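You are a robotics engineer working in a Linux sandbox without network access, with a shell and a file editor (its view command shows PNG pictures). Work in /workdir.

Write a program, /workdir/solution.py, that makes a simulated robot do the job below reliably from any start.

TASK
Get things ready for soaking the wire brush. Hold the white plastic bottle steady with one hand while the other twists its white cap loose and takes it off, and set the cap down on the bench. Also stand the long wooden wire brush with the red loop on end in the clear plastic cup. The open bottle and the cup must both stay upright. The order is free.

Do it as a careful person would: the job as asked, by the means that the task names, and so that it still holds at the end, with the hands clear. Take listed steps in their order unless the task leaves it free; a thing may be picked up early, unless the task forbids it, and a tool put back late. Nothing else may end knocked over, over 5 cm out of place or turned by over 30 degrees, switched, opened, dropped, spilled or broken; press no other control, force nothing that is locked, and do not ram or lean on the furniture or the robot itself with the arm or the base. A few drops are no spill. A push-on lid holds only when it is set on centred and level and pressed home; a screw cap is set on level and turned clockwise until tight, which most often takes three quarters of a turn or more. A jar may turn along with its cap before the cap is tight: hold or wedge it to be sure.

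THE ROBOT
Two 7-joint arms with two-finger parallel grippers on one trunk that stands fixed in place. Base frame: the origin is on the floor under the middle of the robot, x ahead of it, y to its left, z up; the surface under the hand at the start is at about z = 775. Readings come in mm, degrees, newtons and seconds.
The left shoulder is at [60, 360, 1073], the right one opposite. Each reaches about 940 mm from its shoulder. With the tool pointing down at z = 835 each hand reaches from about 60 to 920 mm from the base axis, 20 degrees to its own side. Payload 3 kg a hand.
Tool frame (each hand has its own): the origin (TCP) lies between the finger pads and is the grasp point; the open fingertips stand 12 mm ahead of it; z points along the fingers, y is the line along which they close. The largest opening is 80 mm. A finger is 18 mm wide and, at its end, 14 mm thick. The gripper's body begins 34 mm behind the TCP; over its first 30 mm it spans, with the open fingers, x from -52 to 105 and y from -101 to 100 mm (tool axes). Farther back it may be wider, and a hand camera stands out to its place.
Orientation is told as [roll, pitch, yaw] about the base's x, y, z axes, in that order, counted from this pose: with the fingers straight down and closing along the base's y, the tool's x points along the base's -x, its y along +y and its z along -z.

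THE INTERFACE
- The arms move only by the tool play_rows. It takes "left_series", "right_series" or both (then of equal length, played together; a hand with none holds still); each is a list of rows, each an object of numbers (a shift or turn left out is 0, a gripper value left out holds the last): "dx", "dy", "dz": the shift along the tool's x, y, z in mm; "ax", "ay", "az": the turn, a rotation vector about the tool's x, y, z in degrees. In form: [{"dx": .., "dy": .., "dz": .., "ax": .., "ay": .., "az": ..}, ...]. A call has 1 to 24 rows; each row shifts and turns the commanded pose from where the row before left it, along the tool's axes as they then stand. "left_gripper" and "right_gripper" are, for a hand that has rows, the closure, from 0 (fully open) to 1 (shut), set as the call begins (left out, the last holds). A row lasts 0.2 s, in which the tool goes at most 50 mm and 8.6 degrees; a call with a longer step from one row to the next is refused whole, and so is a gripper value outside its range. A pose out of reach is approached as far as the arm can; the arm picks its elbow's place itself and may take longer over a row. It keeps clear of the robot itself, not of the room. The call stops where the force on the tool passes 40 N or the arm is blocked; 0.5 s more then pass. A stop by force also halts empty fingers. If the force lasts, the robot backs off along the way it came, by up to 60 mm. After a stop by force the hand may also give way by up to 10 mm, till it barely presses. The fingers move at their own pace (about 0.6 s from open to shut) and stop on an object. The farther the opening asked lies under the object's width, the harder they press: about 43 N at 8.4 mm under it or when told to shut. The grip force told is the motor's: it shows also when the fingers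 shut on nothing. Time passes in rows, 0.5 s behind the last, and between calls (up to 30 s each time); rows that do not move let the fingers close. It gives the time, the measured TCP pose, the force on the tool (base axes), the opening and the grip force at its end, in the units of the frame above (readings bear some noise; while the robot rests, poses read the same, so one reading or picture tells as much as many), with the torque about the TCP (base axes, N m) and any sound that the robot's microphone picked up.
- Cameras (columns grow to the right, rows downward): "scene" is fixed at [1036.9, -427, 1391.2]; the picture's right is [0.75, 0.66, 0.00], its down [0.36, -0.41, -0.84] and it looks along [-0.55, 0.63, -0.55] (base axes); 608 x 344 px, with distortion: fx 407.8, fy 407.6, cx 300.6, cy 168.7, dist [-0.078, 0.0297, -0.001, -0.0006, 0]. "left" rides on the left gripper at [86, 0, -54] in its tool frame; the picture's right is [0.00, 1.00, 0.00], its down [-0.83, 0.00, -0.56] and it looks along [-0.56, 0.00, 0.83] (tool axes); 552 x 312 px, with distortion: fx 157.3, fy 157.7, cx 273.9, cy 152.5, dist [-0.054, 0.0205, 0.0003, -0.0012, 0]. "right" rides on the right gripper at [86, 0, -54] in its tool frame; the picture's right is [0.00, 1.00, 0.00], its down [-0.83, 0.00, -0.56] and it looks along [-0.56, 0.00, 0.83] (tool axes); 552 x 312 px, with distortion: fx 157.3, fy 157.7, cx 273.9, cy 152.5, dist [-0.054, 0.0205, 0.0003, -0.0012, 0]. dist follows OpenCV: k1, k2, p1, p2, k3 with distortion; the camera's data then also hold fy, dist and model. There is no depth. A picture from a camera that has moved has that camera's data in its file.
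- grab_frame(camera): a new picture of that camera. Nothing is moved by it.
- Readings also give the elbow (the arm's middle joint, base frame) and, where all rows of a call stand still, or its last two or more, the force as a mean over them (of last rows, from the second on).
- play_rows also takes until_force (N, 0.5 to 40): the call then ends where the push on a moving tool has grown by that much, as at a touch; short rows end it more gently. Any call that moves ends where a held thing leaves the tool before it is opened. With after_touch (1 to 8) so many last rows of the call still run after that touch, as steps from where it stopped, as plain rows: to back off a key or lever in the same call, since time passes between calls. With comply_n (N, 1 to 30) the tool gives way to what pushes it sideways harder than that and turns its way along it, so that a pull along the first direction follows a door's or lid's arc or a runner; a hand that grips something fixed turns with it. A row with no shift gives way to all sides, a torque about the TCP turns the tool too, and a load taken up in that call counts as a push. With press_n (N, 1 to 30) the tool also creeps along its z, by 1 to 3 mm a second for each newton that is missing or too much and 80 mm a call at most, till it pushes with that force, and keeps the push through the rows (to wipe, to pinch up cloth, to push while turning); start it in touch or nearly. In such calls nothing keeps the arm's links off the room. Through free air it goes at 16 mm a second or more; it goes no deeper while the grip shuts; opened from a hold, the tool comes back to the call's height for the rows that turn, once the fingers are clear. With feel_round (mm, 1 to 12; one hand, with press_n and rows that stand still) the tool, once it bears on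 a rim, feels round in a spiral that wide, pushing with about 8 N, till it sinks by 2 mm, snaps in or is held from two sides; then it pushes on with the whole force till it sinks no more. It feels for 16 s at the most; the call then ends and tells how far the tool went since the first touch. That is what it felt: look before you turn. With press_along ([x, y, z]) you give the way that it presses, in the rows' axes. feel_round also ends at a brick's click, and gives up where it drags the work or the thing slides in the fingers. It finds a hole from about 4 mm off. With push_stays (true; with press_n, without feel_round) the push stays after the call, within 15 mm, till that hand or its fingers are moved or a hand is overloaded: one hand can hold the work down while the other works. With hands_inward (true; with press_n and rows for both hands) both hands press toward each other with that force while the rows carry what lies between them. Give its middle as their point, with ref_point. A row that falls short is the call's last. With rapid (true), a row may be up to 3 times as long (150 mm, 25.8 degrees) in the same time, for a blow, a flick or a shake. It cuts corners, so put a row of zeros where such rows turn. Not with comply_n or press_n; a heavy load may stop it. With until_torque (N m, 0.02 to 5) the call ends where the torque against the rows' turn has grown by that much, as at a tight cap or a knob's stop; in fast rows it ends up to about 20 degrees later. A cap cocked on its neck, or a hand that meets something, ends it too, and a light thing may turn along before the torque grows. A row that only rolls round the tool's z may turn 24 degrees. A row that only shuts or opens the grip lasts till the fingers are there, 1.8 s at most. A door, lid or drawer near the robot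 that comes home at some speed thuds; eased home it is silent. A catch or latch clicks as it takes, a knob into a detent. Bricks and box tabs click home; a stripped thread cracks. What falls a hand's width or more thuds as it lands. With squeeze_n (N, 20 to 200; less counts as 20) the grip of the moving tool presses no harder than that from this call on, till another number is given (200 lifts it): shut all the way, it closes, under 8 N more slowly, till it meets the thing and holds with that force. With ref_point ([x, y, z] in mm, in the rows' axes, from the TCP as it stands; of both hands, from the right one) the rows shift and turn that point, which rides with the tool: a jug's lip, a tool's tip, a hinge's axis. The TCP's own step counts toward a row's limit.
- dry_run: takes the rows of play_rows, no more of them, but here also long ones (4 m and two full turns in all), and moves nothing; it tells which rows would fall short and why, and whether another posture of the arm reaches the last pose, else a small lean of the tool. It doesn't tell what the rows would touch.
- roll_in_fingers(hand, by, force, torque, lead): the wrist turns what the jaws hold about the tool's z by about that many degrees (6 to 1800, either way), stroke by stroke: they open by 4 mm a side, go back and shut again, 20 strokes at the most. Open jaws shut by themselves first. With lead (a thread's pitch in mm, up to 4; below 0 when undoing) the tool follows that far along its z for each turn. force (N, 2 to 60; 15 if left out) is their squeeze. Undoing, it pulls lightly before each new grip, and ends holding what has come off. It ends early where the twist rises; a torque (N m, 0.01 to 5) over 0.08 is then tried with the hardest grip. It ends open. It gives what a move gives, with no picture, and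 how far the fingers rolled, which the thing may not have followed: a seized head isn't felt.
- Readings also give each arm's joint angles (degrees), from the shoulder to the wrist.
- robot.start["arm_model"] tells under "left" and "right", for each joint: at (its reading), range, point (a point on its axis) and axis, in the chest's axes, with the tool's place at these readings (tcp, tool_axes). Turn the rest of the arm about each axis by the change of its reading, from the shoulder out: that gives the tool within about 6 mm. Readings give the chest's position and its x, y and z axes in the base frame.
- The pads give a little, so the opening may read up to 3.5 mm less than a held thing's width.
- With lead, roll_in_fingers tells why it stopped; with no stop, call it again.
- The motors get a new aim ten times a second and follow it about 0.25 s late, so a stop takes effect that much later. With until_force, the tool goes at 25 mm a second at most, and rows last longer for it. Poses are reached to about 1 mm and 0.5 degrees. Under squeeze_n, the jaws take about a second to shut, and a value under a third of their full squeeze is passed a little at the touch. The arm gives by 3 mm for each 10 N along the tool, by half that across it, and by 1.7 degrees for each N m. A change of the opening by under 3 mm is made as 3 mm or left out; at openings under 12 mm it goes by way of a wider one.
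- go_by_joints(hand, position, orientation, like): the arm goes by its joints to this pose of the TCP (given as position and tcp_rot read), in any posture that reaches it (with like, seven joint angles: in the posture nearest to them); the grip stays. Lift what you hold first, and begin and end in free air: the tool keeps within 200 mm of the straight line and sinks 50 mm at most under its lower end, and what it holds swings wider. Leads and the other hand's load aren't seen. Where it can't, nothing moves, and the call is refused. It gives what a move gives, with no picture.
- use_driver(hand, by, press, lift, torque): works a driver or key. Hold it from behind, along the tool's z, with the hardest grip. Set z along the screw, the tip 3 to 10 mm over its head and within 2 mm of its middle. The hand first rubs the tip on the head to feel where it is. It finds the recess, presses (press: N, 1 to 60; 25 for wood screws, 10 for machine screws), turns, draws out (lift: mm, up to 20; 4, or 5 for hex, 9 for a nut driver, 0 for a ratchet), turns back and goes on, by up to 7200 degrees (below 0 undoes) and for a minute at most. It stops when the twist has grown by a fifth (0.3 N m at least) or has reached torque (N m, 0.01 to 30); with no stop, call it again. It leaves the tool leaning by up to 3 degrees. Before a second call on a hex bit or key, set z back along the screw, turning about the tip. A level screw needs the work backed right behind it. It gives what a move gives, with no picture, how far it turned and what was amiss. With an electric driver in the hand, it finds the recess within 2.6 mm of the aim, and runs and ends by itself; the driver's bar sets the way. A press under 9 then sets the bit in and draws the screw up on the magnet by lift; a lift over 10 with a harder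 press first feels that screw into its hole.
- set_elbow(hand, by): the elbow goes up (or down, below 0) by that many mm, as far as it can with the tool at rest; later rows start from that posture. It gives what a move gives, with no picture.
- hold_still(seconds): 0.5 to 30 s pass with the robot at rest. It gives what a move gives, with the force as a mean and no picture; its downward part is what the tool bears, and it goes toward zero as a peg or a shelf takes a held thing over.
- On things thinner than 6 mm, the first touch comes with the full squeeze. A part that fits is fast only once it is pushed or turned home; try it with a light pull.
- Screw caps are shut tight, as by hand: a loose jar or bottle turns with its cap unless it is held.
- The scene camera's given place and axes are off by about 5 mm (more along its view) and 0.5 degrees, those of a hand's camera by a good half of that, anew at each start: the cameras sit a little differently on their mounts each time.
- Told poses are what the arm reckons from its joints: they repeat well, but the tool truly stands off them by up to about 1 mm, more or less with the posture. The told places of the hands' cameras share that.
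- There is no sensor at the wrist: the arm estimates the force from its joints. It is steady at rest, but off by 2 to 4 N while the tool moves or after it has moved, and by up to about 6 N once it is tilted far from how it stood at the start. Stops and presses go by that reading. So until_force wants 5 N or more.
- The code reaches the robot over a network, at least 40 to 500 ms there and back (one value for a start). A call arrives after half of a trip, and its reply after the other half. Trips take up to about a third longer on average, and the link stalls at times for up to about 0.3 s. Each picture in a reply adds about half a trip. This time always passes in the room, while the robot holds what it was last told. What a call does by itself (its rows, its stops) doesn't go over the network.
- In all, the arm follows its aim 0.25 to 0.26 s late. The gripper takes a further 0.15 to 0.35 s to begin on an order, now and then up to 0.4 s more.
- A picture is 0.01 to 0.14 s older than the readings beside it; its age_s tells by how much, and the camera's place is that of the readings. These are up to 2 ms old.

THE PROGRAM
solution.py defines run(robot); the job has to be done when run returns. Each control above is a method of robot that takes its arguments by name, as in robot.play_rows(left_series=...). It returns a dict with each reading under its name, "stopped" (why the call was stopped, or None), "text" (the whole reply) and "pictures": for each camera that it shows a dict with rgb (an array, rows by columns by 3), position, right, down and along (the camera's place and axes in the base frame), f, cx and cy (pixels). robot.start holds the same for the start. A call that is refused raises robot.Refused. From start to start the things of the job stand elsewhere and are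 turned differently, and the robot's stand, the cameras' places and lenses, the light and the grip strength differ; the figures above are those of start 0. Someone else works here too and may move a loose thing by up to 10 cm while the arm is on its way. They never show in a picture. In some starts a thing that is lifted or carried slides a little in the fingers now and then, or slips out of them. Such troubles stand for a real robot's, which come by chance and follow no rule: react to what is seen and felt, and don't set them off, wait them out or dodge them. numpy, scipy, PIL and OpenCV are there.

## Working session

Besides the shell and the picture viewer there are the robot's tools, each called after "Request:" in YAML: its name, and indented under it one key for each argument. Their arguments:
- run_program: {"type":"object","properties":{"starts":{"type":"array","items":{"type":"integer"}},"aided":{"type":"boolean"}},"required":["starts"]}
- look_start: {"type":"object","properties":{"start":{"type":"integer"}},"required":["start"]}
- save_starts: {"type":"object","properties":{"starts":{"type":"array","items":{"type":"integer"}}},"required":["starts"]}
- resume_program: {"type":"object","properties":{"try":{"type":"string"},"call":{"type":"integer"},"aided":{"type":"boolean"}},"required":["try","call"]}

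Start 0 reads:
clock: 0.0
left_position: [469.2, 275.7, 1138.6]
left_tcp_rot: [0.1, 0.0, 0.0]
left_contact_force: [0.0, 0.0, 0.0]
left_moment: [0.0, 0.0, 0.0]
left_finger_gap: 80.0
left_grasp_force: 0.1
left_joint angles: [4.3, -25.4, 6.4, 134.4, 2.8, 70.8, 9.2]
left_elbow: [-2.0, 354.9, 1394.2]
right_position: [526.0, -103.0, 1173.0]
right_tcp_rot: [0.1, 0.0, -0.1]
right_contact_force: [0.0, 0.0, 0.0]
right_moment: [0.0, 0.0, 0.0]
right_finger_gap: 80.0
right_grasp_force: 0.1
right_joint angles: [23.2, -5.6, 5.4, 109.9, 0.6, 75.6, 28.5]
right_elbow: [104.1, -333.0, 1394.9]
chest position: [-0.0, 0.0, 1072.9]
chest axes: [[1.0, 0.0, 0.0], [0.0, 1.0, 0.0], [0.0, 0.0, 1.0]]
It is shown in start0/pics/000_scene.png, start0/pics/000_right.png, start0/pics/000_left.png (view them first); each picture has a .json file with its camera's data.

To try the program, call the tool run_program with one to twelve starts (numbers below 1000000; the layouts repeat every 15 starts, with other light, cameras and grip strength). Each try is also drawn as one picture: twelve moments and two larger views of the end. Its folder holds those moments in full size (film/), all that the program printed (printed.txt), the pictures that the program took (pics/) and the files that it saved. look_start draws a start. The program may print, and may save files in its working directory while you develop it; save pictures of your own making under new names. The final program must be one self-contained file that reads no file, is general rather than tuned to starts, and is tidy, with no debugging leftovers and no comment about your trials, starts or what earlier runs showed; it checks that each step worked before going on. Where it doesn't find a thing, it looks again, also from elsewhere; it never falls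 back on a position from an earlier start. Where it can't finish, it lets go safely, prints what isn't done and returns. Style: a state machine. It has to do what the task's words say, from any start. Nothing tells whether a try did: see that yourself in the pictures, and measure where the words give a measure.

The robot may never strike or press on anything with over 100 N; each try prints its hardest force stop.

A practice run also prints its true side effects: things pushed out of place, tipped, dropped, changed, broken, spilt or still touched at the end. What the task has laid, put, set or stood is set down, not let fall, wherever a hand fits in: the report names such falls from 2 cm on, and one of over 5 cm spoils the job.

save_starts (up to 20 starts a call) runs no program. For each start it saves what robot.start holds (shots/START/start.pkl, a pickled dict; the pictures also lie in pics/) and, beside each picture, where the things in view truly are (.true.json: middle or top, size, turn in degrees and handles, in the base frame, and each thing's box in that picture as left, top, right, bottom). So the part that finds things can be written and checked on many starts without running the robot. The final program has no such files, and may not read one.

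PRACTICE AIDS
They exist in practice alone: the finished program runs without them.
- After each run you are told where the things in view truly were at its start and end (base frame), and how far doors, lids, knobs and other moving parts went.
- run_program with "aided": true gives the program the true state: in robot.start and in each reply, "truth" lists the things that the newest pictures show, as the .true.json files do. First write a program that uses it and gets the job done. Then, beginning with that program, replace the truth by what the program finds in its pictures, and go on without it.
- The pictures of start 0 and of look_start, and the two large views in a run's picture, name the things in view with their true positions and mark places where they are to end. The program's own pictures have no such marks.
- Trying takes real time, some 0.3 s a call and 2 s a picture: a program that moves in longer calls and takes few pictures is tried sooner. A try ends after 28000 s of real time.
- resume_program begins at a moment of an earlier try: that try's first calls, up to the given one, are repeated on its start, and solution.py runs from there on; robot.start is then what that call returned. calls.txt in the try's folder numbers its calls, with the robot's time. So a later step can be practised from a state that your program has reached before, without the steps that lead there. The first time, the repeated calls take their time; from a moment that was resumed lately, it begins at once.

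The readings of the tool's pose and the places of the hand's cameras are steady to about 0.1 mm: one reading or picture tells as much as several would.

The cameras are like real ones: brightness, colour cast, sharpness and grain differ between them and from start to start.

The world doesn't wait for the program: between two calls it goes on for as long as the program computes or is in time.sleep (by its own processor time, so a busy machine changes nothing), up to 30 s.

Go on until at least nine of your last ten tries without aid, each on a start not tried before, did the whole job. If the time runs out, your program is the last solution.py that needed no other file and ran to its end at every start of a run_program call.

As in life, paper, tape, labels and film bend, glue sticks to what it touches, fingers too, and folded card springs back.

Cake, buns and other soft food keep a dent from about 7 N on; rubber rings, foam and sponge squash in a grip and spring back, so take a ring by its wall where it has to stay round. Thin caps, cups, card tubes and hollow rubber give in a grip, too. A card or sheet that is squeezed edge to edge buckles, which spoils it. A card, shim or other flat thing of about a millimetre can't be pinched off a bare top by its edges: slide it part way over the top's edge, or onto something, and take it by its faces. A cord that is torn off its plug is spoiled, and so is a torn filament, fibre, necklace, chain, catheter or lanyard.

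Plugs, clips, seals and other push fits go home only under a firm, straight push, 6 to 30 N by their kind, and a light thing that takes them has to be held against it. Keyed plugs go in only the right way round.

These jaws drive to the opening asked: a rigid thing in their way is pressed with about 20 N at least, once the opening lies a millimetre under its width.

```bash
cd /workdir; ls -laR . | head -50; cat start0/pics/*.json; python3 -V; nproc; free -g; pip list 2>/dev/null
```

```text
.:
total 16
drwxr-xr-x  4 agent agent 4096 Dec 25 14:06 .
drwxr-xr-x 22 root  root  4096 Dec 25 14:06 ..
drwxr-xr-x  2 agent agent 4096 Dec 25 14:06 pics
drwxr-xr-x  3 agent agent 4096 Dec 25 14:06 start0

./pics:
total 8
drwxr-xr-x 2 agent agent 4096 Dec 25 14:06 .
drwxr-xr-x 4 agent agent 4096 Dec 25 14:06 ..

./start0:
total 12
drwxr-xr-x 3 agent agent 4096 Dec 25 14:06 .
drwxr-xr-x 4 agent agent 4096 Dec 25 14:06 ..
drwxr-xr-x 2 agent agent 4096 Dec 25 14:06 pics

./start0/pics:
total 872
drwxr-xr-x 2 agent agent   4096 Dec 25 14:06 .
drwxr-xr-x 3 agent agent   4096 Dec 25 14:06 ..
-rw-r--r-- 1 agent agent    270 Jan  1  1970 000_left.json
-rw-r--r-- 1 agent agent 274112 Jan  1  1970 000_left.png
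-rw-r--r-- 1 agent agent    272 Jan  1  1970 000_right.json
-rw-r--r-- 1 agent agent 250497 Jan  1  1970 000_right.png
-rw-r--r-- 1 agent agent    275 Jan  1  1970 000_scene.json
-rw-r--r-- 1 agent agent 341070 Jan  1  1970 000_scene.png
{"position": [383.4, 274.4, 1193.8], "right": [0.0007, 1.0, 0.0002], "down": [0.8264, -0.0007, 0.563], "along": [0.563, -0.0002, -0.8264], "f": 157.3, "cx": 273.9, "cy": 152.5, "fy": 157.7, "dist": [-0.054, 0.0205, 0.0003, -0.0012, 0], "model": "radial", "age_s": 0.088}{"position": [439.9, -102.8, 1227.0], "right": [0.0024, 1.0, 0.0006], "down": [0.8271, -0.0024, 0.5621], "along": [0.5621, -0.001, -0.8271], "f": 157.3, "cx": 273.9, "cy": 152.5, "fy": 157.7, "dist": [-0.054, 0.0205, 0.0003, -0.0012, 0], "model": "radial", "age_s": 0.096}{"position": [1036.9, -427.0, 1391.2], "right": [0.7502, 0.6612, 0.0], "down": [0.3612, -0.4098, -0.8377], "along": [-0.5539, 0.6284, -0.5462], "f": 407.8, "cx": 300.6, "cy": 168.7, "fy": 407.6, "dist": [-0.078, 0.0297, -0.001, -0.0006, 0], "model": "radial", "age_s": 0.074}Python 3.13.15
2
               total        used        free      shared  buff/cache   available
Mem:               3           0           3           0           0           3
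Swap:              0           0           0
```

View /workdir/start0/pics/000_scene.png

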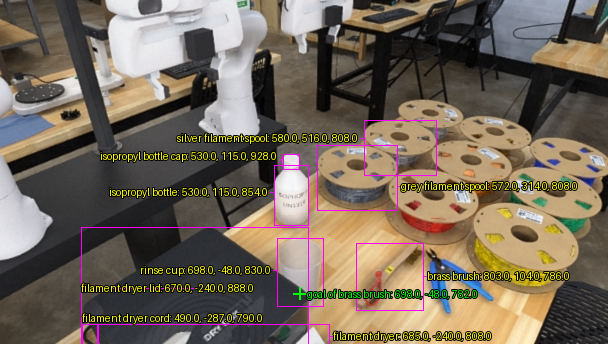

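View /workdir/start0/pics/000_right.png

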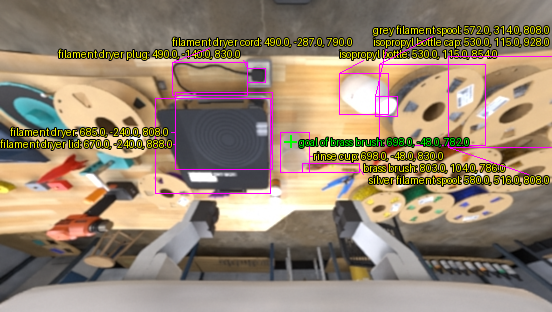

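View /workdir/start0/pics/000_left.png

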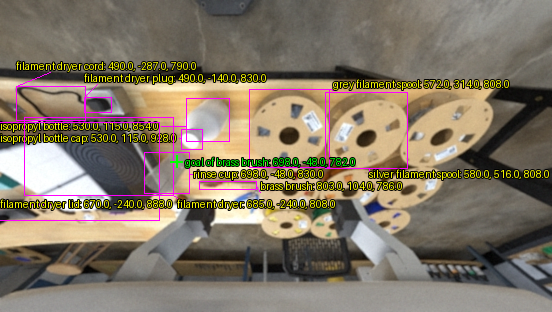

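Request:
save_starts:
  starts: [0,1,2,3,4,5,6,7,8,9,10,11,12,13,14,15,16,17,18,19]

```text
shots/0: start.pkl, pics/000_scene.true.json, pics/000_right.true.json, pics/000_left.true.json
shots/1: start.pkl, pics/000_scene.true.json, pics/000_right.true.json, pics/000_left.true.json
shots/2: start.pkl, pics/000_scene.true.json, pics/000_right.true.json, pics/000_left.true.json
shots/3: start.pkl, pics/000_scene.true.json, pics/000_right.true.json, pics/000_left.true.json
shots/4: start.pkl, pics/000_scene.true.json, pics/000_right.true.json, pics/000_left.true.json
shots/5: start.pkl, pics/000_scene.true.json, pics/000_right.true.json, pics/000_left.true.json
shots/6: start.pkl, pics/000_scene.true.json, pics/000_right.true.json, pics/000_left.true.json
shots/7: start.pkl, pics/000_scene.true.json, pics/000_right.true.json, pics/000_left.true.json
shots/8: start.pkl, pics/000_scene.true.json, pics/000_right.true.json, pics/000_left.true.json
shots/9: start.pkl, pics/000_scene.true.json, pics/000_right.true.json, pics/000_left.true.json
shots/10: start.pkl, pics/000_scene.true.json, pics/000_right.true.json, pics/000_left.true.json
shots/11: start.pkl, pics/000_scene.true.json, pics/000_right.true.json, pics/000_left.true.json
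shots/12: start.pkl, pics/000_scene.true.json, pics/000_right.true.json, pics/000_left.true.json
shots/13: start.pkl, pics/000_scene.true.json, pics/000_right.true.json, pics/000_left.true.json
shots/14: start.pkl, pics/000_scene.true.json, pics/000_right.true.json, pics/000_left.true.json
shots/15: start.pkl, pics/000_scene.true.json, pics/000_right.true.json, pics/000_left.true.json
shots/16: start.pkl, pics/000_scene.true.json, pics/000_right.true.json, pics/000_left.true.json
shots/17: start.pkl, pics/000_scene.true.json, pics/000_right.true.json, pics/000_left.true.json
shots/18: start.pkl, pics/000_scene.true.json, pics/000_right.true.json, pics/000_left.true.json
shots/19: start.pkl, pics/000_scene.true.json, pics/000_right.true.json, pics/000_left.true.json
```

```bash
cd /workdir; ls -R shots/0; cat shots/0/pics/*scene.true.json; echo; cat shots/0/pics/*right.true.json; echo; python3 -c "
import pickle,pprint
s=pickle.load(open('shots/0/start.pkl','rb'))
for k,v in s.items():
    if k=='pictures':
        for c,p in v.items(): print(c,{a:(b if a!='rgb' else b.shape) for a,b in p.items()})
    else: print(k,':',v)
import cv2,scipy,numpy,PIL
print(cv2.__version__,scipy.__version__,numpy.__version__)
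"
```

```text
shots/0:
pics
start.pkl

shots/0/pics:
000_left.json
000_left.png
000_left.true.json
000_right.json
000_right.png
000_right.true.json
000_scene.json
000_scene.png
000_scene.true.json
{"time_s": 0.0, "things": [{"name": "isopropyl bottle", "centre": [530.0, 115.0, 854.0], "size": [76.0, 76.0, 158.0], "yaw": 54.0, "tilt": 0, "foot_top_z": [775.0, 933.0], "box": [274, 165, 308, 225]}, {"name": "brass brush", "centre": [803.0, 104.0, 786.0], "size": [41.0, 208.0, 22.0], "yaw": 0.0, "tilt": 0, "foot_top_z": [775.0, 796.0], "box": [356, 243, 423, 310]}, {"name": "rinse cup", "centre": [698.0, -48.0, 830.0], "size": [80.0, 78.0, 110.0], "yaw": -15.0, "tilt": 0, "foot_top_z": [775.0, 885.0], "box": [277, 238, 323, 306]}, {"name": "isopropyl bottle cap", "centre": [530.0, 115.0, 928.0], "size": [34.0, 34.0, 16.0], "yaw": 54.0, "tilt": 0, "foot_top_z": [920.0, 936.0], "box": [283, 154, 299, 169]}, {"name": "filament dryer plug", "centre": [490.0, -140.0, 830.0], "size": [28.0, 32.0, 26.0], "yaw": -6.0, "tilt": 0, "foot_top_z": [817.0, 843.0]}, {"name": "filament dryer lid", "centre": [670.0, -240.0, 888.0], "handles": [[819.0, -240.0, 887.0]], "moves": "turns", "axis": [0.0, -1.0, 0.0], "pivot": [534.0, -240.0, 827.0], "now": -0.0, "shut_open": [0.0, 100.0], "box": [81, 227, 308, 351]}, {"name": "grey filament spool", "centre": [572.0, 314.0, 808.0], "size": [200.0, 200.0, 66.0], "yaw": -10.0, "tilt": 0, "foot_top_z": [775.0, 841.0], "box": [317, 145, 397, 210]}, {"name": "silver filament spool", "centre": [580.0, 516.0, 808.0], "size": [200.0, 200.0, 66.0], "yaw": -57.0, "tilt": 0, "foot_top_z": [775.0, 841.0], "box": [364, 120, 436, 175]}, {"name": "filament dryer", "centre": [685.0, -240.0, 808.0], "size": [250.0, 311.0, 66.0], "yaw": 90.0, "tilt": 0, "foot_top_z":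 [775.0, 841.0], "box": [97, 324, 329, 351]}, {"name": "filament dryer cord", "centre": [490.0, -287.0, 790.0], "corners": [[488.0, -164.0, 832.0], [473.0, -362.0, 778.0], [520.0, -360.0, 782.0], [488.0, -164.0, 832.0]], "top_z": 832.0, "box": [82, 324, 98, 348]}]}
{"time_s": 0.0, "things": [{"name": "isopropyl bottle", "centre": [530.0, 115.0, 854.0], "size": [76.0, 76.0, 158.0], "yaw": 54.0, "tilt": 0, "foot_top_z": [775.0, 933.0], "box": [339, 73, 388, 114]}, {"name": "brass brush", "centre": [803.0, 104.0, 786.0], "size": [41.0, 208.0, 22.0], "yaw": 0.0, "tilt": 0, "foot_top_z": [775.0, 796.0], "box": [302, 163, 359, 172]}, {"name": "rinse cup", "centre": [698.0, -48.0, 830.0], "size": [80.0, 78.0, 110.0], "yaw": -15.0, "tilt": 0, "foot_top_z": [775.0, 885.0], "box": [280, 132, 309, 172]}, {"name": "isopropyl bottle cap", "centre": [530.0, 115.0, 928.0], "size": [34.0, 34.0, 16.0], "yaw": 54.0, "tilt": 0, "foot_top_z": [920.0, 936.0], "box": [375, 96, 397, 116]}, {"name": "filament dryer plug", "centre": [490.0, -140.0, 830.0], "size": [28.0, 32.0, 26.0], "yaw": -6.0, "tilt": 0, "foot_top_z": [817.0, 843.0], "box": [247, 68, 265, 82]}, {"name": "filament dryer lid", "centre": [670.0, -240.0, 888.0], "handles": [[819.0, -240.0, 887.0]], "moves": "turns", "axis": [0.0, -1.0, 0.0], "pivot": [534.0, -240.0, 827.0], "now": -0.0, "shut_open": [0.0, 100.0], "box": [155, 98, 270, 193]}, {"name": "grey filament spool", "centre": [572.0, 314.0, 808.0], "size": [200.0, 200.0, 66.0], "yaw": -10.0, "tilt": 0, "foot_top_z": [775.0, 841.0], "box": [379, 64, 485, 145]}, {"name": "silver filament spool", "centre": [580.0, 516.0, 808.0], "size": [200.0, 200.0, 66.0], "yaw": -57.0, "tilt": 0, "foot_top_z": [775.0, 841.0], "box": [448, 56, 608, 147]}, {"name": "filament dryer", "centre":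 [685.0, -240.0, 808.0], "size": [250.0, 311.0, 66.0], "yaw": 90.0, "tilt": 0, "foot_top_z": [775.0, 841.0], "box": [175, 92, 272, 169]}, {"name": "filament dryer cord", "centre": [490.0, -287.0, 790.0], "corners": [[488.0, -164.0, 832.0], [473.0, -362.0, 778.0], [520.0, -360.0, 782.0], [488.0, -164.0, 832.0]], "top_z": 832.0, "box": [172, 62, 247, 95]}]}
stopped : None
text : clock: 0.0
left_position: [469.2, 275.7, 1138.6]
left_tcp_rot: [0.1, 0.0, 0.0]
left_contact_force: [0.0, 0.0, 0.0]
left_moment: [0.0, 0.0, 0.0]
left_finger_gap: 80.0
left_grasp_force: 0.1
left_joint angles: [4.3, -25.4, 6.4, 134.4, 2.8, 70.8, 9.2]
left_elbow: [-2.0, 354.9, 1394.2]
right_position: [526.0, -103.0, 1173.0]
right_tcp_rot: [0.1, 0.0, -0.1]
right_contact_force: [0.0, 0.0, 0.0]
right_moment: [0.0, 0.0, 0.0]
right_finger_gap: 80.0
right_grasp_force: 0.1
right_joint angles: [23.2, -5.6, 5.4, 109.9, 0.6, 75.6, 28.5]
right_elbow: [104.1, -333.0, 1394.9]
chest position: [-0.0, 0.0, 1072.9]
chest axes: [[1.0, 0.0, 0.0], [0.0, 1.0, 0.0], [0.0, 0.0, 1.0]]
clock : 0.0
left_position : [469.2, 275.7, 1138.6]
left_tcp_rot : [0.1, 0.0, 0.0]
left_contact_force : [0.0, 0.0, 0.0]
left_moment : [0.0, 0.0, 0.0]
left_finger_gap : 80.0
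left_grasp_force : 0.1
left_joint angles : [4.3, -25.4, 6.4, 134.4, 2.8, 70.8, 9.2]
left_elbow : [-2.0, 354.9, 1394.2]
right_position : [526.0, -103.0, 1173.0]
right_tcp_rot : [0.1, 0.0, -0.1]
right_contact_force : [0.0, 0.0, 0.0]
right_moment : [0.0, 0.0, 0.0]
right_finger_gap : 80.0
right_grasp_force : 0.1
right_joint angles : [23.2, -5.6, 5.4, 109.9, 0.6, 75.6, 28.5]
right_elbow : [104.1, -333.0, 1394.9]
chest position : [-0.0, 0.0, 1072.9]
chest axes : [[1.0, 0.0, 0.0], [0.0, 1.0, 0.0], [0.0, 0.0, 1.0]]
scene {'position': array([1036.9, -427. , 1391.2]), 'right': array([0.7502, 0.6612, 0.    ]), 'down': array([ 0.3612, -0.4098, -0.8377]), 'along': array([-0.5539,  0.6284, -0.5462]), 'f': 407.8, 'cx': 300.6, 'cy': 168.7, 'fy': 407.6, 'dist': array([-0.078 ,  0.0297, -0.001 , -0.0006,  0.    ]), 'model': 'radial', 'age_s': 0.074, 'rgb': (344, 608, 3)}
right {'position': array([ 439.9, -102.8, 1227. ]), 'right': array([2.4e-03, 1.0e+00, 6.0e-04]), 'down': array([ 0.8271, -0.0024,  0.5621]), 'along': array([ 0.5621, -0.001 , -0.8271]), 'f': 157.3, 'cx': 273.9, 'cy': 152.5, 'fy': 157.7, 'dist': array([-0.054 ,  0.0205,  0.0003, -0.0012,  0.    ]), 'model': 'radial', 'age_s': 0.096, 'rgb': (312, 552, 3)}
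left {'position': array([ 383.4,  274.4, 1193.8]), 'right': array([7.e-04, 1.e+00, 2.e-04]), 'down': array([ 8.264e-01, -7.000e-04,  5.630e-01]), 'along': array([ 5.630e-01, -2.000e-04, -8.264e-01]), 'f': 157.3, 'cx': 273.9, 'cy': 152.5, 'fy': 157.7, 'dist': array([-0.054 ,  0.0205,  0.0003, -0.0012,  0.    ]), 'model': 'radial', 'age_s': 0.088, 'rgb': (312, 552, 3)}
arm_model : {'left': {'at': [4.3, -25.39, 6.4, 134.41, 2.83, 70.84, 9.16], 'range': [[-164.0, 164.0], [-99.0, 99.0], [-164.0, 164.0], [6.0, 174.0], [-164.0, 164.0], [-33.0, 179.0], [-209.0, 119.0]], 'point': [[60.0, 360.0, 0.0], [60.0, 360.0, 0.0], [-75.1, 370.2, 285.5], [-2.0, 355.4, 320.6], [382.2, 289.4, 272.6], [382.2, 289.4, 272.6], [469.2, 275.5, 165.7]], 'axis': [[0.0, 0.0, -1.0], [0.075, 0.9972, 0.0], [0.4276, -0.0322, -0.9034], [0.1749, 0.9834, 0.0478], [-0.9328, 0.15, 0.3277], [0.1591, 0.9873, 0.0011], [-0.0007, -0.001, 1.0]], 'slides': [False, False, False, False, False, False, False], 'tcp': [469.3, 275.6, 65.7], 'tool_axes': [[-1.0, -0.0001, -0.0007], [-0.0001, 1.0, 0.001], [0.0007, 0.001, -1.0]]}, 'right': {'at': [23.2, -5.56, 5.4, 109.91, 0.61, 75.6, 28.52], 'range': [[-164.0, 164.0], [-99.0, 99.0], [-164.0, 164.0], [6.0, 174.0], [-164.0, 164.0], [-33.0, 179.0], [-209.0, 119.0]], 'point': [[60.0, -360.0, 0.0], [60.0, -360.0, 0.0], [31.9, -372.1, 314.5], [104.0, -332.7, 322.5], [448.7, -145.1, 307.0], [448.7, -145.1, 307.0], [526.0, -103.1, 200.0]], 'axis': [[0.0, 0.0, 1.0], [-0.394, 0.9191, 0.0], [-0.089, -0.0381, 0.9953], [-0.4784, 0.8781, -0.0091], [0.8517, 0.4614, -0.2483], [-0.4761, 0.8794, 0.0011], [-0.0003, 0.0012, -1.0]], 'slides': [False, False, False, False, False, False, False], 'tcp': [526.0, -102.9, 100.0], 'tool_axes': [[-1.0, 0.0016, 0.0003], [0.0016, 1.0, 0.0012], [-0.0003, 0.0012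, -1.0]]}}
4.12.0 1.16.1 2.3.5
```

```bash
cd /workdir; mkdir -p tmp; cat > tmp/list.py <<'E'
import pickle,json,sys
for i in range(20):
    s=pickle.load(open(f'shots/{i}/start.pkl','rb'))
    T={}
    for c in ['scene','left','right']:
        for t in json.load(open(f'shots/{i}/pics/000_{c}.true.json'))['things']:
            T.setdefault(t['name'],t)
    print(i,'L',s['left_position'],s['left_tcp_rot'],'R',s['right_position'],s['right_tcp_rot'],'chest',s['chest position'],'scene',s['pictures']['scene']['position'],s['pictures']['scene']['along'],s['pictures']['scene']['f'],s['pictures']['left']['f'])
    for n,t in T.items():
        if 'cord' in n or 'plug' in n or 'lid' in n: continue
        print('    ',n,t['centre'],t.get('size'),t.get('yaw'),t.get('tilt'),t.get('foot_top_z'))
E
python3 tmp/list.py
python3 -c "
import cv2,numpy as np
ims=[cv2.imread(f'shots/{i}/pics/000_scene.png') for i in range(15)]
for k in range(0,15,6):
    g=ims[k:k+6]
    while len(g)<6: g.append(np.zeros_like(ims[0]))
    cv2.imwrite(f'tmp/m{k}.png',np.vstack([np.hstack(g[j:j+2]) for j in (0,2,4)]))
"
```

```text
0 L [469.2, 275.7, 1138.6] [0.1, 0.0, 0.0] R [526.0, -103.0, 1173.0] [0.1, 0.0, -0.1] chest [-0.0, 0.0, 1072.9] scene [1036.9 -427.  1391.2] [-0.5539  0.6284 -0.5462] 407.8 157.3
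     isopropyl bottle [530.0, 115.0, 854.0] [76.0, 76.0, 158.0] 54.0 0 [775.0, 933.0]
     brass brush [803.0, 104.0, 786.0] [41.0, 208.0, 22.0] 0.0 0 [775.0, 796.0]
     rinse cup [698.0, -48.0, 830.0] [80.0, 78.0, 110.0] -15.0 0 [775.0, 885.0]
     isopropyl bottle cap [530.0, 115.0, 928.0] [34.0, 34.0, 16.0] 54.0 0 [920.0, 936.0]
     grey filament spool [572.0, 314.0, 808.0] [200.0, 200.0, 66.0] -10.0 0 [775.0, 841.0]
     silver filament spool [580.0, 516.0, 808.0] [200.0, 200.0, 66.0] -57.0 0 [775.0, 841.0]
     filament dryer [685.0, -240.0, 808.0] [250.0, 311.0, 66.0] 90.0 0 [775.0, 841.0]
1 L [517.4, 173.2, 1120.4] [0.0, 0.0, 0.1] R [584.8, -241.1, 1151.2] [0.0, 0.1, 0.0] chest [0.0, -0.1, 1073.2] scene [ 399.  -751.9 1549.8] [ 0.0741  0.8079 -0.5847] 439.5 157.3
     isopropyl bottle [376.0, -45.0, 854.0] [76.0, 76.0, 158.0] -63.0 0 [775.0, 933.0]
     brass brush [845.0, 7.0, 786.0] [41.0, 208.0, 22.0] -79.0 0 [775.0, 796.0]
     rinse cup [538.0, 32.0, 830.0] [80.0, 78.0, 110.0] 26.0 0 [775.0, 885.0]
     isopropyl bottle cap [376.0, -45.0, 928.0] [34.0, 34.0, 16.0] -63.0 0 [920.0, 936.0]
     filament dryer heat dial [673.0, -275.0, 824.0] None None None None
     filament dryer [535.0, -240.0, 808.0] [250.0, 311.0, 66.0] 90.0 0 [775.0, 841.0]
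     filament dryer power switch [680.0, -334.0, 822.0] None None None None
     grey filament spool [422.0, 314.0, 808.0] [200.0, 200.0, 66.0] -10.0 0 [775.0, 841.0]
     filament dryer start button [668.0, -142.0, 819.0] None None None None
     red filament spool [623.0, 326.0, 808.0] [200.0, 200.0, 66.0] -12.0 0 [775.0, 841.0]
     flush cutters handle [726.0, 152.0, 780.0] None None None None
     untrimmed phone stand [770.0, -320.0, 815.0] [55.0, 75.0, 81.0] 90.0 0 [775.0, 856.0]
     spent desiccant canister [740.0, -100.0, 801.0] [45.0, 45.0, 52.0] 70.0 0 [775.0, 827.0]
2 L [635.5, 244.2, 1157.6] [0.0, 0.0, 0.0] R [495.0, -245.7, 1200.4] [-0.1, 0.1, 0.0] chest [0.1, 0.1, 1073.0] scene [ 845.8 -637.8 1508.3] [-0.2778  0.722  -0.6337] 394.9 157.3
     isopropyl bottle [557.0, -117.0, 854.0] [76.0, 76.0, 158.0] -131.0 0 [775.0, 933.0]
     brass brush [847.0, -133.0, 786.0] [41.0, 208.0, 22.0] -88.0 0 [775.0, 796.0]
     rinse cup [618.0, 29.0, 830.0] [80.0, 78.0, 110.0] -61.0 0 [775.0, 885.0]
     isopropyl bottle cap [557.0, -117.0, 928.0] [34.0, 34.0, 16.0] -131.0 0 [920.0, 936.0]
     red filament spool [723.0, 226.0, 808.0] [200.0, 200.0, 66.0] -12.0 0 [775.0, 841.0]
     grey filament spool [522.0, 214.0, 808.0] [200.0, 200.0, 66.0] -10.0 0 [775.0, 841.0]
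     silver filament spool [530.0, 416.0, 808.0] [200.0, 200.0, 66.0] -57.0 0 [775.0, 841.0]
     orange filament spool [733.0, 427.0, 808.0] [200.0, 200.0, 66.0] -71.0 0 [775.0, 841.0]
     filament dryer [635.0, -340.0, 808.0] [250.0, 311.0, 66.0] 90.0 0 [775.0, 841.0]
3 L [612.6, 245.2, 1133.9] [0.0, 0.0, 0.0] R [603.0, -268.9, 1121.7] [0.0, 0.1, -0.1] chest [0.1, 0.0, 1073.1] scene [ 944.4 -445.4 1635.3] [-0.3345  0.5435 -0.7699] 419.3 157.3
     isopropyl bottle [638.0, 74.0, 854.0] [76.0, 76.0, 158.0] -86.0 0 [775.0, 933.0]
     brass brush [883.0, -49.0, 786.0] [41.0, 208.0, 22.0] -102.0 0 [775.0, 796.0]
     rinse cup [705.0, -78.0, 830.0] [80.0, 78.0, 110.0] 153.0 0 [775.0, 885.0]
     isopropyl bottle cap [638.0, 74.0, 928.0] [34.0, 34.0, 16.0] -86.0 0 [920.0, 936.0]
     grey filament spool [572.0, 264.0, 808.0] [200.0, 200.0, 66.0] -10.0 0 [775.0, 841.0]
     filament dryer [685.0, -290.0, 808.0] [250.0, 311.0, 66.0] 90.0 0 [775.0, 841.0]
     red filament spool [773.0, 276.0, 808.0] [200.0, 200.0, 66.0] -12.0 0 [775.0, 841.0]
     filament dryer start button [818.0, -192.0, 819.0] None None None None
     silver filament spool [580.0, 466.0, 808.0] [200.0, 200.0, 66.0] -57.0 0 [775.0, 841.0]
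     empty spool [600.0, -584.0, 836.0] [200.0, 200.0, 66.0] 10.0 0 [803.0, 869.0]
     orange filament spool [783.0, 477.0, 808.0] [200.0, 200.0, 66.0] -71.0 0 [775.0, 841.0]
     spent desiccant canister [890.0, -150.0, 801.0] [45.0, 45.0, 52.0] 70.0 0 [775.0, 827.0]
4 L [552.7, 267.4, 1114.1] [0.0, 0.0, 0.0] R [494.2, -157.7, 1180.0] [0.0, 0.0, 0.1] chest [-0.1, 0.1, 1073.1] scene [1157.  -229.8 1609.3] [-0.5899  0.2646 -0.7629] 323.8 157.3
     isopropyl bottle [652.0, -35.0, 854.0] [76.0, 76.0, 158.0] 150.0 0 [775.0, 933.0]
     brass brush [896.0, 56.0, 786.0] [41.0, 208.0, 22.0] -86.0 0 [775.0, 796.0]
     rinse cup [635.0, 102.0, 830.0] [80.0, 78.0, 110.0] -75.0 0 [775.0, 885.0]
     grey filament spool [522.0, 314.0, 808.0] [200.0, 200.0, 66.0] -10.0 0 [775.0, 841.0]
     isopropyl bottle cap [652.0, -35.0, 928.0] [34.0, 34.0, 16.0] 150.0 0 [920.0, 936.0]
     red filament spool [723.0, 326.0, 808.0] [200.0, 200.0, 66.0] -12.0 0 [775.0, 841.0]
     silver filament spool [530.0, 516.0, 808.0] [200.0, 200.0, 66.0] -57.0 0 [775.0, 841.0]
     filament dryer [635.0, -240.0, 808.0] [250.0, 311.0, 66.0] 90.0 0 [775.0, 841.0]
     orange filament spool [733.0, 527.0, 808.0] [200.0, 200.0, 66.0] -71.0 0 [775.0, 841.0]
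     flush cutters handle [826.0, 152.0, 780.0] None None None None
5 L [561.5, 130.3, 1185.8] [0.0, 0.0, 0.0] R [473.9, -215.6, 1202.5] [0.0, 0.0, 0.0] chest [-0.1, -0.1, 1073.1] scene [ 753.  -579.  1659.5] [-0.275  0.628 -0.728] 439.5 157.3
     isopropyl bottle [410.0, -97.0, 854.0] [76.0, 76.0, 158.0] 121.0 0 [775.0, 933.0]
     brass brush [808.0, -57.0, 786.0] [41.0, 208.0, 22.0] -107.0 0 [775.0, 796.0]
     rinse cup [427.0, 80.0, 830.0] [80.0, 78.0, 110.0] 95.0 0 [775.0, 885.0]
     isopropyl bottle cap [410.0, -97.0, 928.0] [34.0, 34.0, 16.0] 120.0 0 [920.0, 936.0]
     grey filament spool [472.0, 264.0, 808.0] [200.0, 200.0, 66.0] -10.0 0 [775.0, 841.0]
     red filament spool [673.0, 276.0, 808.0] [200.0, 200.0, 66.0] -12.0 0 [775.0, 841.0]
     filament dryer [585.0, -290.0, 808.0] [250.0, 311.0, 66.0] 90.0 0 [775.0, 841.0]
6 L [636.0, 198.2, 1150.1] [0.0, 0.0, 0.0] R [553.0, -270.3, 1150.7] [0.0, 0.0, 0.0] chest [0.0, 0.1, 1073.1] scene [ 998.2  -85.1 1587.9] [-0.6192  0.0795 -0.7812] 385.6 157.3
     isopropyl bottle [541.0, -86.0, 854.0] [76.0, 76.0, 158.0] 89.0 0 [775.0, 933.0]
     brass brush [531.0, 91.0, 786.0] [41.0, 208.0, 22.0] 79.0 0 [775.0, 796.0]
     rinse cup [713.0, 69.0, 830.0] [80.0, 78.0, 110.0] -70.0 0 [775.0, 885.0]
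     isopropyl bottle cap [541.0, -86.0, 928.0] [34.0, 34.0, 16.0] 89.0 0 [920.0, 936.0]
     grey filament spool [572.0, 264.0, 808.0] [200.0, 200.0, 66.0] -10.0 0 [775.0, 841.0]
     filament dryer [685.0, -290.0, 808.0] [250.0, 311.0, 66.0] 90.0 0 [775.0, 841.0]
     red filament spool [773.0, 276.0, 808.0] [200.0, 200.0, 66.0] -12.0 0 [775.0, 841.0]
     filament dryer start button [818.0, -192.0, 819.0] None None None None
     silver filament spool [580.0, 466.0, 808.0] [200.0, 200.0, 66.0] -57.0 0 [775.0, 841.0]
     empty spool [600.0, -584.0, 836.0] [200.0, 200.0, 66.0] 10.0 0 [803.0, 869.0]
7 L [480.9, 233.5, 1120.5] [0.0, 0.0, 0.0] R [578.5, -204.1, 1195.2] [0.0, 0.0, 0.1] chest [0.0, 0.0, 1072.9] scene [1129.1  231.9 1560.7] [-0.6458 -0.2354 -0.7263] 333.0 157.3
     isopropyl bottle [525.0, 48.0, 854.0] [76.0, 76.0, 158.0] 33.0 0 [775.0, 933.0]
     brass brush [779.0, -55.0, 786.0] [41.0, 208.0, 22.0] -107.0 0 [775.0, 796.0]
     rinse cup [606.0, -88.0, 830.0] [80.0, 78.0, 110.0] -121.0 0 [775.0, 885.0]
     isopropyl bottle cap [525.0, 48.0, 928.0] [34.0, 34.0, 16.0] 33.0 0 [920.0, 936.0]
     grey filament spool [472.0, 264.0, 808.0] [200.0, 200.0, 66.0] -10.0 0 [775.0, 841.0]
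     red filament spool [673.0, 276.0, 808.0] [200.0, 200.0, 66.0] -12.0 0 [775.0, 841.0]
     silver filament spool [480.0, 466.0, 808.0] [200.0, 200.0, 66.0] -57.0 0 [775.0, 841.0]
     filament dryer [585.0, -290.0, 808.0] [250.0, 311.0, 66.0] 90.0 0 [775.0, 841.0]
     filament dryer start button [718.0, -192.0, 819.0] None None None None
     filament dryer heat dial [723.0, -325.0, 824.0] None None None None
     filament dryer power switch [730.0, -384.0, 822.0] None None None None
     orange filament spool [683.0, 477.0, 808.0] [200.0, 200.0, 66.0] -71.0 0 [775.0, 841.0]
     spent desiccant canister [790.0, -150.0, 801.0] [45.0, 45.0, 52.0] 70.0 0 [775.0, 827.0]
8 L [642.4, 198.1, 1126.2] [0.0, 0.0, 0.1] R [501.5, -301.5, 1177.3] [0.0, 0.0, 0.0] chest [-0.1, -0.1, 1073.0] scene [1182.1 -402.5 1483.4] [-0.6755  0.3619 -0.6424] 350.9 157.3
     isopropyl bottle [520.0, -97.0, 854.0] [76.0, 76.0, 158.0] -61.0 0 [775.0, 933.0]
     brass brush [823.0, -90.0, 786.0] [41.0, 208.0, 22.0] 76.0 0 [775.0, 796.0]
     rinse cup [652.0, -16.0, 830.0] [80.0, 78.0, 110.0] 86.0 0 [775.0, 885.0]
     isopropyl bottle cap [520.0, -97.0, 928.0] [34.0, 34.0, 16.0] -61.0 0 [920.0, 936.0]
     grey filament spool [572.0, 214.0, 808.0] [200.0, 200.0, 66.0] -10.0 0 [775.0, 841.0]
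     red filament spool [773.0, 226.0, 808.0] [200.0, 200.0, 66.0] -12.0 0 [775.0, 841.0]
     silver filament spool [580.0, 416.0, 808.0] [200.0, 200.0, 66.0] -57.0 0 [775.0, 841.0]
     orange filament spool [783.0, 427.0, 808.0] [200.0, 200.0, 66.0] -71.0 0 [775.0, 841.0]
     filament dryer [685.0, -340.0, 808.0] [250.0, 311.0, 66.0] 90.0 0 [775.0, 841.0]
     flush cutters handle [876.0, 52.0, 780.0] None None None None
     flush cutters [889.0, 105.0, 780.0] [61.0, 122.0, 10.0] 57.0 0 [775.0, 785.0]
9 L [472.6, 262.3, 1163.3] [-0.1, 0.1, -0.1] R [644.8, -262.0, 1144.5] [0.0, -0.1, 0.0] chest [-0.1, 0.0, 1073.0] scene [1169.6 -283.2 1553.8] [-0.6616  0.2673 -0.7006] 305.0 157.3
     isopropyl bottle [409.0, 81.0, 854.0] [76.0, 76.0, 158.0] 43.0 0 [775.0, 933.0]
     brass brush [819.0, -82.0, 786.0] [41.0, 208.0, 22.0] -87.0 0 [775.0, 796.0]
     rinse cup [536.0, 73.0, 830.0] [80.0, 78.0, 110.0] 39.0 0 [775.0, 885.0]
     isopropyl bottle cap [409.0, 81.0, 928.0] [34.0, 34.0, 16.0] 43.0 0 [920.0, 936.0]
     filament dryer heat dial [723.0, -325.0, 824.0] None None None None
     filament dryer start button [718.0, -192.0, 819.0] None None None None
     filament dryer [585.0, -290.0, 808.0] [250.0, 311.0, 66.0] 90.0 0 [775.0, 841.0]
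     filament dryer power switch [730.0, -384.0, 822.0] None None None None
     grey filament spool [472.0, 264.0, 808.0] [200.0, 200.0, 66.0] -10.0 0 [775.0, 841.0]
     spent desiccant canister [790.0, -150.0, 801.0] [45.0, 45.0, 52.0] 70.0 0 [775.0, 827.0]
     untrimmed phone stand [820.0, -370.0, 815.0] [55.0, 75.0, 81.0] 90.0 0 [775.0, 856.0]
     red filament spool [673.0, 276.0, 808.0] [200.0, 200.0, 66.0] -12.0 0 [775.0, 841.0]
     silver filament spool [480.0, 466.0, 808.0] [200.0, 200.0, 66.0] -57.0 0 [775.0, 841.0]
10 L [481.1, 196.6, 1173.8] [0.0, -0.1, 0.1] R [522.0, -206.2, 1206.3] [0.0, 0.0, -0.1] chest [0.0, -0.1, 1072.9] scene [ 965.8  402.4 1533.4] [-0.4771 -0.5362 -0.6963] 346.0 157.3
     isopropyl bottle [603.0, -7.0, 854.0] [76.0, 76.0, 158.0] -111.0 0 [775.0, 933.0]
     brass brush [753.0, 4.0, 786.0] [41.0, 208.0, 22.0] 0.0 0 [775.0, 796.0]
     rinse cup [837.0, -40.0, 830.0] [80.0, 78.0, 110.0] -109.0 0 [775.0, 885.0]
     isopropyl bottle cap [603.0, -7.0, 928.0] [34.0, 34.0, 16.0] -111.0 0 [920.0, 936.0]
     grey filament spool [522.0, 214.0, 808.0] [200.0, 200.0, 66.0] -10.0 0 [775.0, 841.0]
     silver filament spool [530.0, 416.0, 808.0] [200.0, 200.0, 66.0] -57.0 0 [775.0, 841.0]
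     red filament spool [723.0, 226.0, 808.0] [200.0, 200.0, 66.0] -12.0 0 [775.0, 841.0]
     filament dryer [635.0, -340.0, 808.0] [250.0, 311.0, 66.0] 90.0 0 [775.0, 841.0]
11 L [659.1, 222.1, 1180.7] [0.0, 0.0, 0.0] R [565.0, -242.8, 1179.9] [-0.2, 0.2, 0.0] chest [-0.2, -0.1, 1073.0] scene [1165.5 -263.8 1368.8] [-0.7906  0.3381 -0.5106] 439.5 157.3
     isopropyl bottle [581.0, -125.0, 854.0] [76.0, 76.0, 158.0] 171.0 0 [775.0, 933.0]
     brass brush [595.0, 54.0, 786.0] [41.0, 208.0, 22.0] 92.0 0 [775.0, 796.0]
     rinse cup [715.0, -54.0, 830.0] [80.0, 78.0, 110.0] 136.0 0 [775.0, 885.0]
     isopropyl bottle cap [581.0, -125.0, 928.0] [34.0, 34.0, 16.0] 171.0 0 [920.0, 936.0]
     grey filament spool [572.0, 214.0, 808.0] [200.0, 200.0, 66.0] -10.0 0 [775.0, 841.0]
     red filament spool [773.0, 226.0, 808.0] [200.0, 200.0, 66.0] -12.0 0 [775.0, 841.0]
     filament dryer [685.0, -340.0, 808.0] [250.0, 311.0, 66.0] 90.0 0 [775.0, 841.0]
     silver filament spool [580.0, 416.0, 808.0] [200.0, 200.0, 66.0] -57.0 0 [775.0, 841.0]
     orange filament spool [783.0, 427.0, 808.0] [200.0, 200.0, 66.0] -71.0 0 [775.0, 841.0]
12 L [515.7, 269.7, 1113.8] [0.0, 0.0, 0.0] R [552.7, -292.4, 1165.7] [0.0, 0.0, 0.0] chest [0.0, 0.0, 1072.9] scene [1331.3 -734.  1620.8] [-0.5978  0.5786 -0.5549] 439.5 157.3
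     isopropyl bottle [523.0, 19.0, 854.0] [76.0, 76.0, 158.0] 51.0 0 [775.0, 933.0]
     brass brush [846.0, -54.0, 786.0] [41.0, 208.0, 22.0] 80.0 0 [775.0, 796.0]
     rinse cup [642.0, 40.0, 830.0] [80.0, 78.0, 110.0] 63.0 0 [775.0, 885.0]
     grey filament spool [522.0, 264.0, 808.0] [200.0, 200.0, 66.0] -10.0 0 [775.0, 841.0]
     isopropyl bottle cap [523.0, 19.0, 928.0] [34.0, 34.0, 16.0] 51.0 0 [920.0, 936.0]
     silver filament spool [530.0, 466.0, 808.0] [200.0, 200.0, 66.0] -57.0 0 [775.0, 841.0]
     red filament spool [723.0, 276.0, 808.0] [200.0, 200.0, 66.0] -12.0 0 [775.0, 841.0]
     filament dryer [635.0, -290.0, 808.0] [250.0, 311.0, 66.0] 90.0 0 [775.0, 841.0]
     filament dryer heat dial [773.0, -325.0, 824.0] None None None None
     filament dryer start button [768.0, -192.0, 819.0] None None None None
     filament dryer power switch [780.0, -384.0, 822.0] None None None None
     orange filament spool [733.0, 477.0, 808.0] [200.0, 200.0, 66.0] -71.0 0 [775.0, 841.0]
     empty spool [550.0, -584.0, 836.0] [200.0, 200.0, 66.0] 10.0 0 [803.0, 869.0]
13 L [458.0, 250.5, 1106.4] [0.0, 0.0, 0.0] R [602.6, -173.2, 1155.1] [0.0, 0.0, 0.0] chest [0.1, 0.2, 1072.8] scene [1079.4   82.8 1605.3] [-0.5999 -0.0653 -0.7974] 353.8 157.3
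     isopropyl bottle [595.0, 76.0, 854.0] [76.0, 76.0, 158.0] 10.0 0 [775.0, 933.0]
     brass brush [803.0, 54.0, 786.0] [41.0, 208.0, 22.0] 0.0 0 [775.0, 796.0]
     rinse cup [707.0, -27.0, 830.0] [80.0, 78.0, 110.0] -29.0 0 [775.0, 885.0]
     isopropyl bottle cap [595.0, 76.0, 928.0] [34.0, 34.0, 16.0] 10.0 0 [920.0, 936.0]
     grey filament spool [572.0, 264.0, 808.0] [200.0, 200.0, 66.0] -10.0 0 [775.0, 841.0]
     filament dryer [685.0, -290.0, 808.0] [250.0, 311.0, 66.0] 90.0 0 [775.0, 841.0]
     silver filament spool [580.0, 466.0, 808.0] [200.0, 200.0, 66.0] -57.0 0 [775.0, 841.0]
     filament dryer start button [818.0, -192.0, 819.0] None None None None
     filament dryer heat dial [823.0, -325.0, 824.0] None None None None
     red filament spool [773.0, 276.0, 808.0] [200.0, 200.0, 66.0] -12.0 0 [775.0, 841.0]
14 L [604.7, 337.4, 1113.0] [0.0, -0.1, 0.0] R [633.6, -197.1, 1099.6] [0.0, 0.0, 0.0] chest [-0.0, 0.1, 1072.9] scene [1188.7  173.  1619.1] [-0.6313 -0.2111 -0.7462] 291.6 157.3
     isopropyl bottle [411.0, 81.0, 854.0] [76.0, 76.0, 158.0] -62.0 0 [775.0, 933.0]
     brass brush [845.0, -1.0, 786.0] [41.0, 208.0, 22.0] -71.0 0 [775.0, 796.0]
     rinse cup [470.0, -91.0, 830.0] [80.0, 78.0, 110.0] -2.0 0 [775.0, 885.0]
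     filament dryer start button [718.0, -192.0, 819.0] None None None None
     filament dryer [585.0, -290.0, 808.0] [250.0, 311.0, 66.0] 90.0 0 [775.0, 841.0]
     filament dryer heat dial [723.0, -325.0, 824.0] None None None None
     red filament spool [673.0, 276.0, 808.0] [200.0, 200.0, 66.0] -12.0 0 [775.0, 841.0]
     spent desiccant canister [790.0, -150.0, 801.0] [45.0, 45.0, 52.0] 70.0 0 [775.0, 827.0]
     grey filament spool [472.0, 264.0, 808.0] [200.0, 200.0, 66.0] -10.0 0 [775.0, 841.0]
     orange filament spool [683.0, 477.0, 808.0] [200.0, 200.0, 66.0] -71.0 0 [775.0, 841.0]
     filament dryer power switch [730.0, -384.0, 822.0] None None None None
     silver filament spool [480.0, 466.0, 808.0] [200.0, 200.0, 66.0] -57.0 0 [775.0, 841.0]
     isopropyl bottle cap [411.0, 81.0, 928.0] [34.0, 34.0, 16.0] -62.0 0 [920.0, 936.0]
15 L [521.4, 360.5, 1187.7] [0.1, 0.2, 0.0] R [510.0, -125.9, 1118.3] [0.0, 0.0, -0.1] chest [0.1, 0.1, 1073.0] scene [1310.7  720.8 1615.3] [-0.6375 -0.5039 -0.5829] 439.5 157.3
     isopropyl bottle [530.0, 115.0, 854.0] [76.0, 76.0, 158.0] 54.0 0 [775.0, 933.0]
     brass brush [803.0, 104.0, 786.0] [41.0, 208.0, 22.0] 0.0 0 [775.0, 796.0]
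     rinse cup [698.0, -48.0, 830.0] [80.0, 78.0, 110.0] -15.0 0 [775.0, 885.0]
     isopropyl bottle cap [530.0, 115.0, 928.0] [34.0, 34.0, 16.0] 54.0 0 [920.0, 936.0]
     filament dryer [685.0, -240.0, 808.0] [250.0, 311.0, 66.0] 90.0 0 [775.0, 841.0]
     grey filament spool [572.0, 314.0, 808.0] [200.0, 200.0, 66.0] -10.0 0 [775.0, 841.0]
     silver filament spool [580.0, 516.0, 808.0] [200.0, 200.0, 66.0] -57.0 0 [775.0, 841.0]
     filament dryer start button [818.0, -142.0, 819.0] None None None None
16 L [557.0, 240.1, 1097.3] [0.0, 0.0, 0.0] R [502.1, -193.2, 1138.6] [0.0, 0.0, 0.0] chest [0.0, 0.0, 1073.1] scene [1195.2  131.  1618.3] [-0.6553 -0.0994 -0.7488] 285.9 157.3
     isopropyl bottle [376.0, -45.0, 854.0] [76.0, 76.0, 158.0] -63.0 0 [775.0, 933.0]
     brass brush [845.0, 7.0, 786.0] [41.0, 208.0, 22.0] -79.0 0 [775.0, 796.0]
     rinse cup [538.0, 32.0, 830.0] [80.0, 78.0, 110.0] 26.0 0 [775.0, 885.0]
     isopropyl bottle cap [376.0, -45.0, 928.0] [34.0, 34.0, 16.0] -63.0 0 [920.0, 936.0]
     red filament spool [623.0, 326.0, 808.0] [200.0, 200.0, 66.0] -12.0 0 [775.0, 841.0]
     grey filament spool [422.0, 314.0, 808.0] [200.0, 200.0, 66.0] -10.0 0 [775.0, 841.0]
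     filament dryer [535.0, -240.0, 808.0] [250.0, 311.0, 66.0] 90.0 0 [775.0, 841.0]
     filament dryer start button [668.0, -142.0, 819.0] None None None None
     filament dryer heat dial [673.0, -275.0, 824.0] None None None None
     flush cutters handle [726.0, 152.0, 780.0] None None None None
     flush cutters [739.0, 205.0, 780.0] [61.0, 122.0, 10.0] 57.0 0 [775.0, 785.0]
     filament dryer power switch [680.0, -334.0, 822.0] None None None None
17 L [620.6, 114.4, 1097.2] [0.0, 0.0, 0.0] R [524.5, -340.0, 1153.1] [0.0, 0.0, -0.1] chest [0.2, 0.1, 1073.1] scene [1192.2   17.4 1594. ] [-0.633  -0.1369 -0.762 ] 318.1 157.3
     isopropyl bottle [557.0, -117.0, 854.0] [76.0, 76.0, 158.0] -131.0 0 [775.0, 933.0]
     brass brush [847.0, -133.0, 786.0] [41.0, 208.0, 22.0] -88.0 0 [775.0, 796.0]
     rinse cup [618.0, 29.0, 830.0] [80.0, 78.0, 110.0] -61.0 0 [775.0, 885.0]
     isopropyl bottle cap [557.0, -117.0, 928.0] [34.0, 34.0, 16.0] -131.0 0 [920.0, 936.0]
     grey filament spool [522.0, 214.0, 808.0] [200.0, 200.0, 66.0] -10.0 0 [775.0, 841.0]
     red filament spool [723.0, 226.0, 808.0] [200.0, 200.0, 66.0] -12.0 0 [775.0, 841.0]
     filament dryer [635.0, -340.0, 808.0] [250.0, 311.0, 66.0] 90.0 0 [775.0, 841.0]
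     flush cutters handle [826.0, 52.0, 780.0] None None None None
     flush cutters [839.0, 105.0, 780.0] [61.0, 122.0, 10.0] 57.0 0 [775.0, 785.0]
     filament dryer heat dial [773.0, -375.0, 824.0] None None None None
     filament dryer start button [768.0, -242.0, 819.0] None None None None
18 L [555.9, 282.1, 1099.6] [0.0, 0.1, 0.1] R [638.6, -241.8, 1125.4] [0.0, 0.1, -0.1] chest [-0.0, 0.1, 1072.8] scene [ 925.1  494.9 1614.4] [-0.3315 -0.5873 -0.7384] 439.5 157.3
     isopropyl bottle [638.0, 74.0, 854.0] [76.0, 76.0, 158.0] -86.0 0 [775.0, 933.0]
     brass brush [883.0, -49.0, 786.0] [41.0, 208.0, 22.0] -102.0 0 [775.0, 796.0]
     rinse cup [705.0, -78.0, 830.0] [80.0, 78.0, 110.0] 153.0 0 [775.0, 885.0]
     isopropyl bottle cap [638.0, 74.0, 928.0] [34.0, 34.0, 16.0] -86.0 0 [920.0, 936.0]
     grey filament spool [572.0, 264.0, 808.0] [200.0, 200.0, 66.0] -10.0 0 [775.0, 841.0]
     filament dryer [685.0, -290.0, 808.0] [250.0, 311.0, 66.0] 90.0 0 [775.0, 841.0]
     silver filament spool [580.0, 466.0, 808.0] [200.0, 200.0, 66.0] -57.0 0 [775.0, 841.0]
     filament dryer start button [818.0, -192.0, 819.0] None None None None
     filament dryer heat dial [823.0, -325.0, 824.0] None None None None
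     red filament spool [773.0, 276.0, 808.0] [200.0, 200.0, 66.0] -12.0 0 [775.0, 841.0]
     filament dryer power switch [830.0, -384.0, 822.0] None None None None
     orange filament spool [783.0, 477.0, 808.0] [200.0, 200.0, 66.0] -71.0 0 [775.0, 841.0]
     spent desiccant canister [890.0, -150.0, 801.0] [45.0, 45.0, 52.0] 70.0 0 [775.0, 827.0]
19 L [466.1, 243.9, 1179.1] [0.0, -0.1, -0.1] R [564.5, -280.7, 1119.3] [0.0, 0.0, 0.0] chest [-0.1, -0.1, 1072.9] scene [ 937.7  673.1 1403.1] [-0.3533 -0.7635 -0.5406] 413.2 157.3
     isopropyl bottle [652.0, -35.0, 854.0] [76.0, 76.0, 158.0] 150.0 0 [775.0, 933.0]
     brass brush [896.0, 56.0, 786.0] [41.0, 208.0, 22.0] -86.0 0 [775.0, 796.0]
     rinse cup [635.0, 102.0, 830.0] [80.0, 78.0, 110.0] -75.0 0 [775.0, 885.0]
     isopropyl bottle cap [652.0, -35.0, 928.0] [34.0, 34.0, 16.0] 150.0 0 [920.0, 936.0]
     filament dryer [635.0, -240.0, 808.0] [250.0, 311.0, 66.0] 90.0 0 [775.0, 841.0]
     filament dryer heat dial [773.0, -275.0, 824.0] None None None None
     filament dryer power switch [780.0, -334.0, 822.0] None None None None
     empty spool [550.0, -534.0, 836.0] [200.0, 200.0, 66.0] 10.0 0 [803.0, 869.0]
     grey filament spool [522.0, 314.0, 808.0] [200.0, 200.0, 66.0] -10.0 0 [775.0, 841.0]
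     filament dryer start button [768.0, -142.0, 819.0] None None None None
     winder take up turntable [550.0, -534.0, 800.0] None None None None
     untrimmed phone stand [870.0, -320.0, 815.0] [55.0, 75.0, 81.0] 90.0 0 [775.0, 856.0]
```

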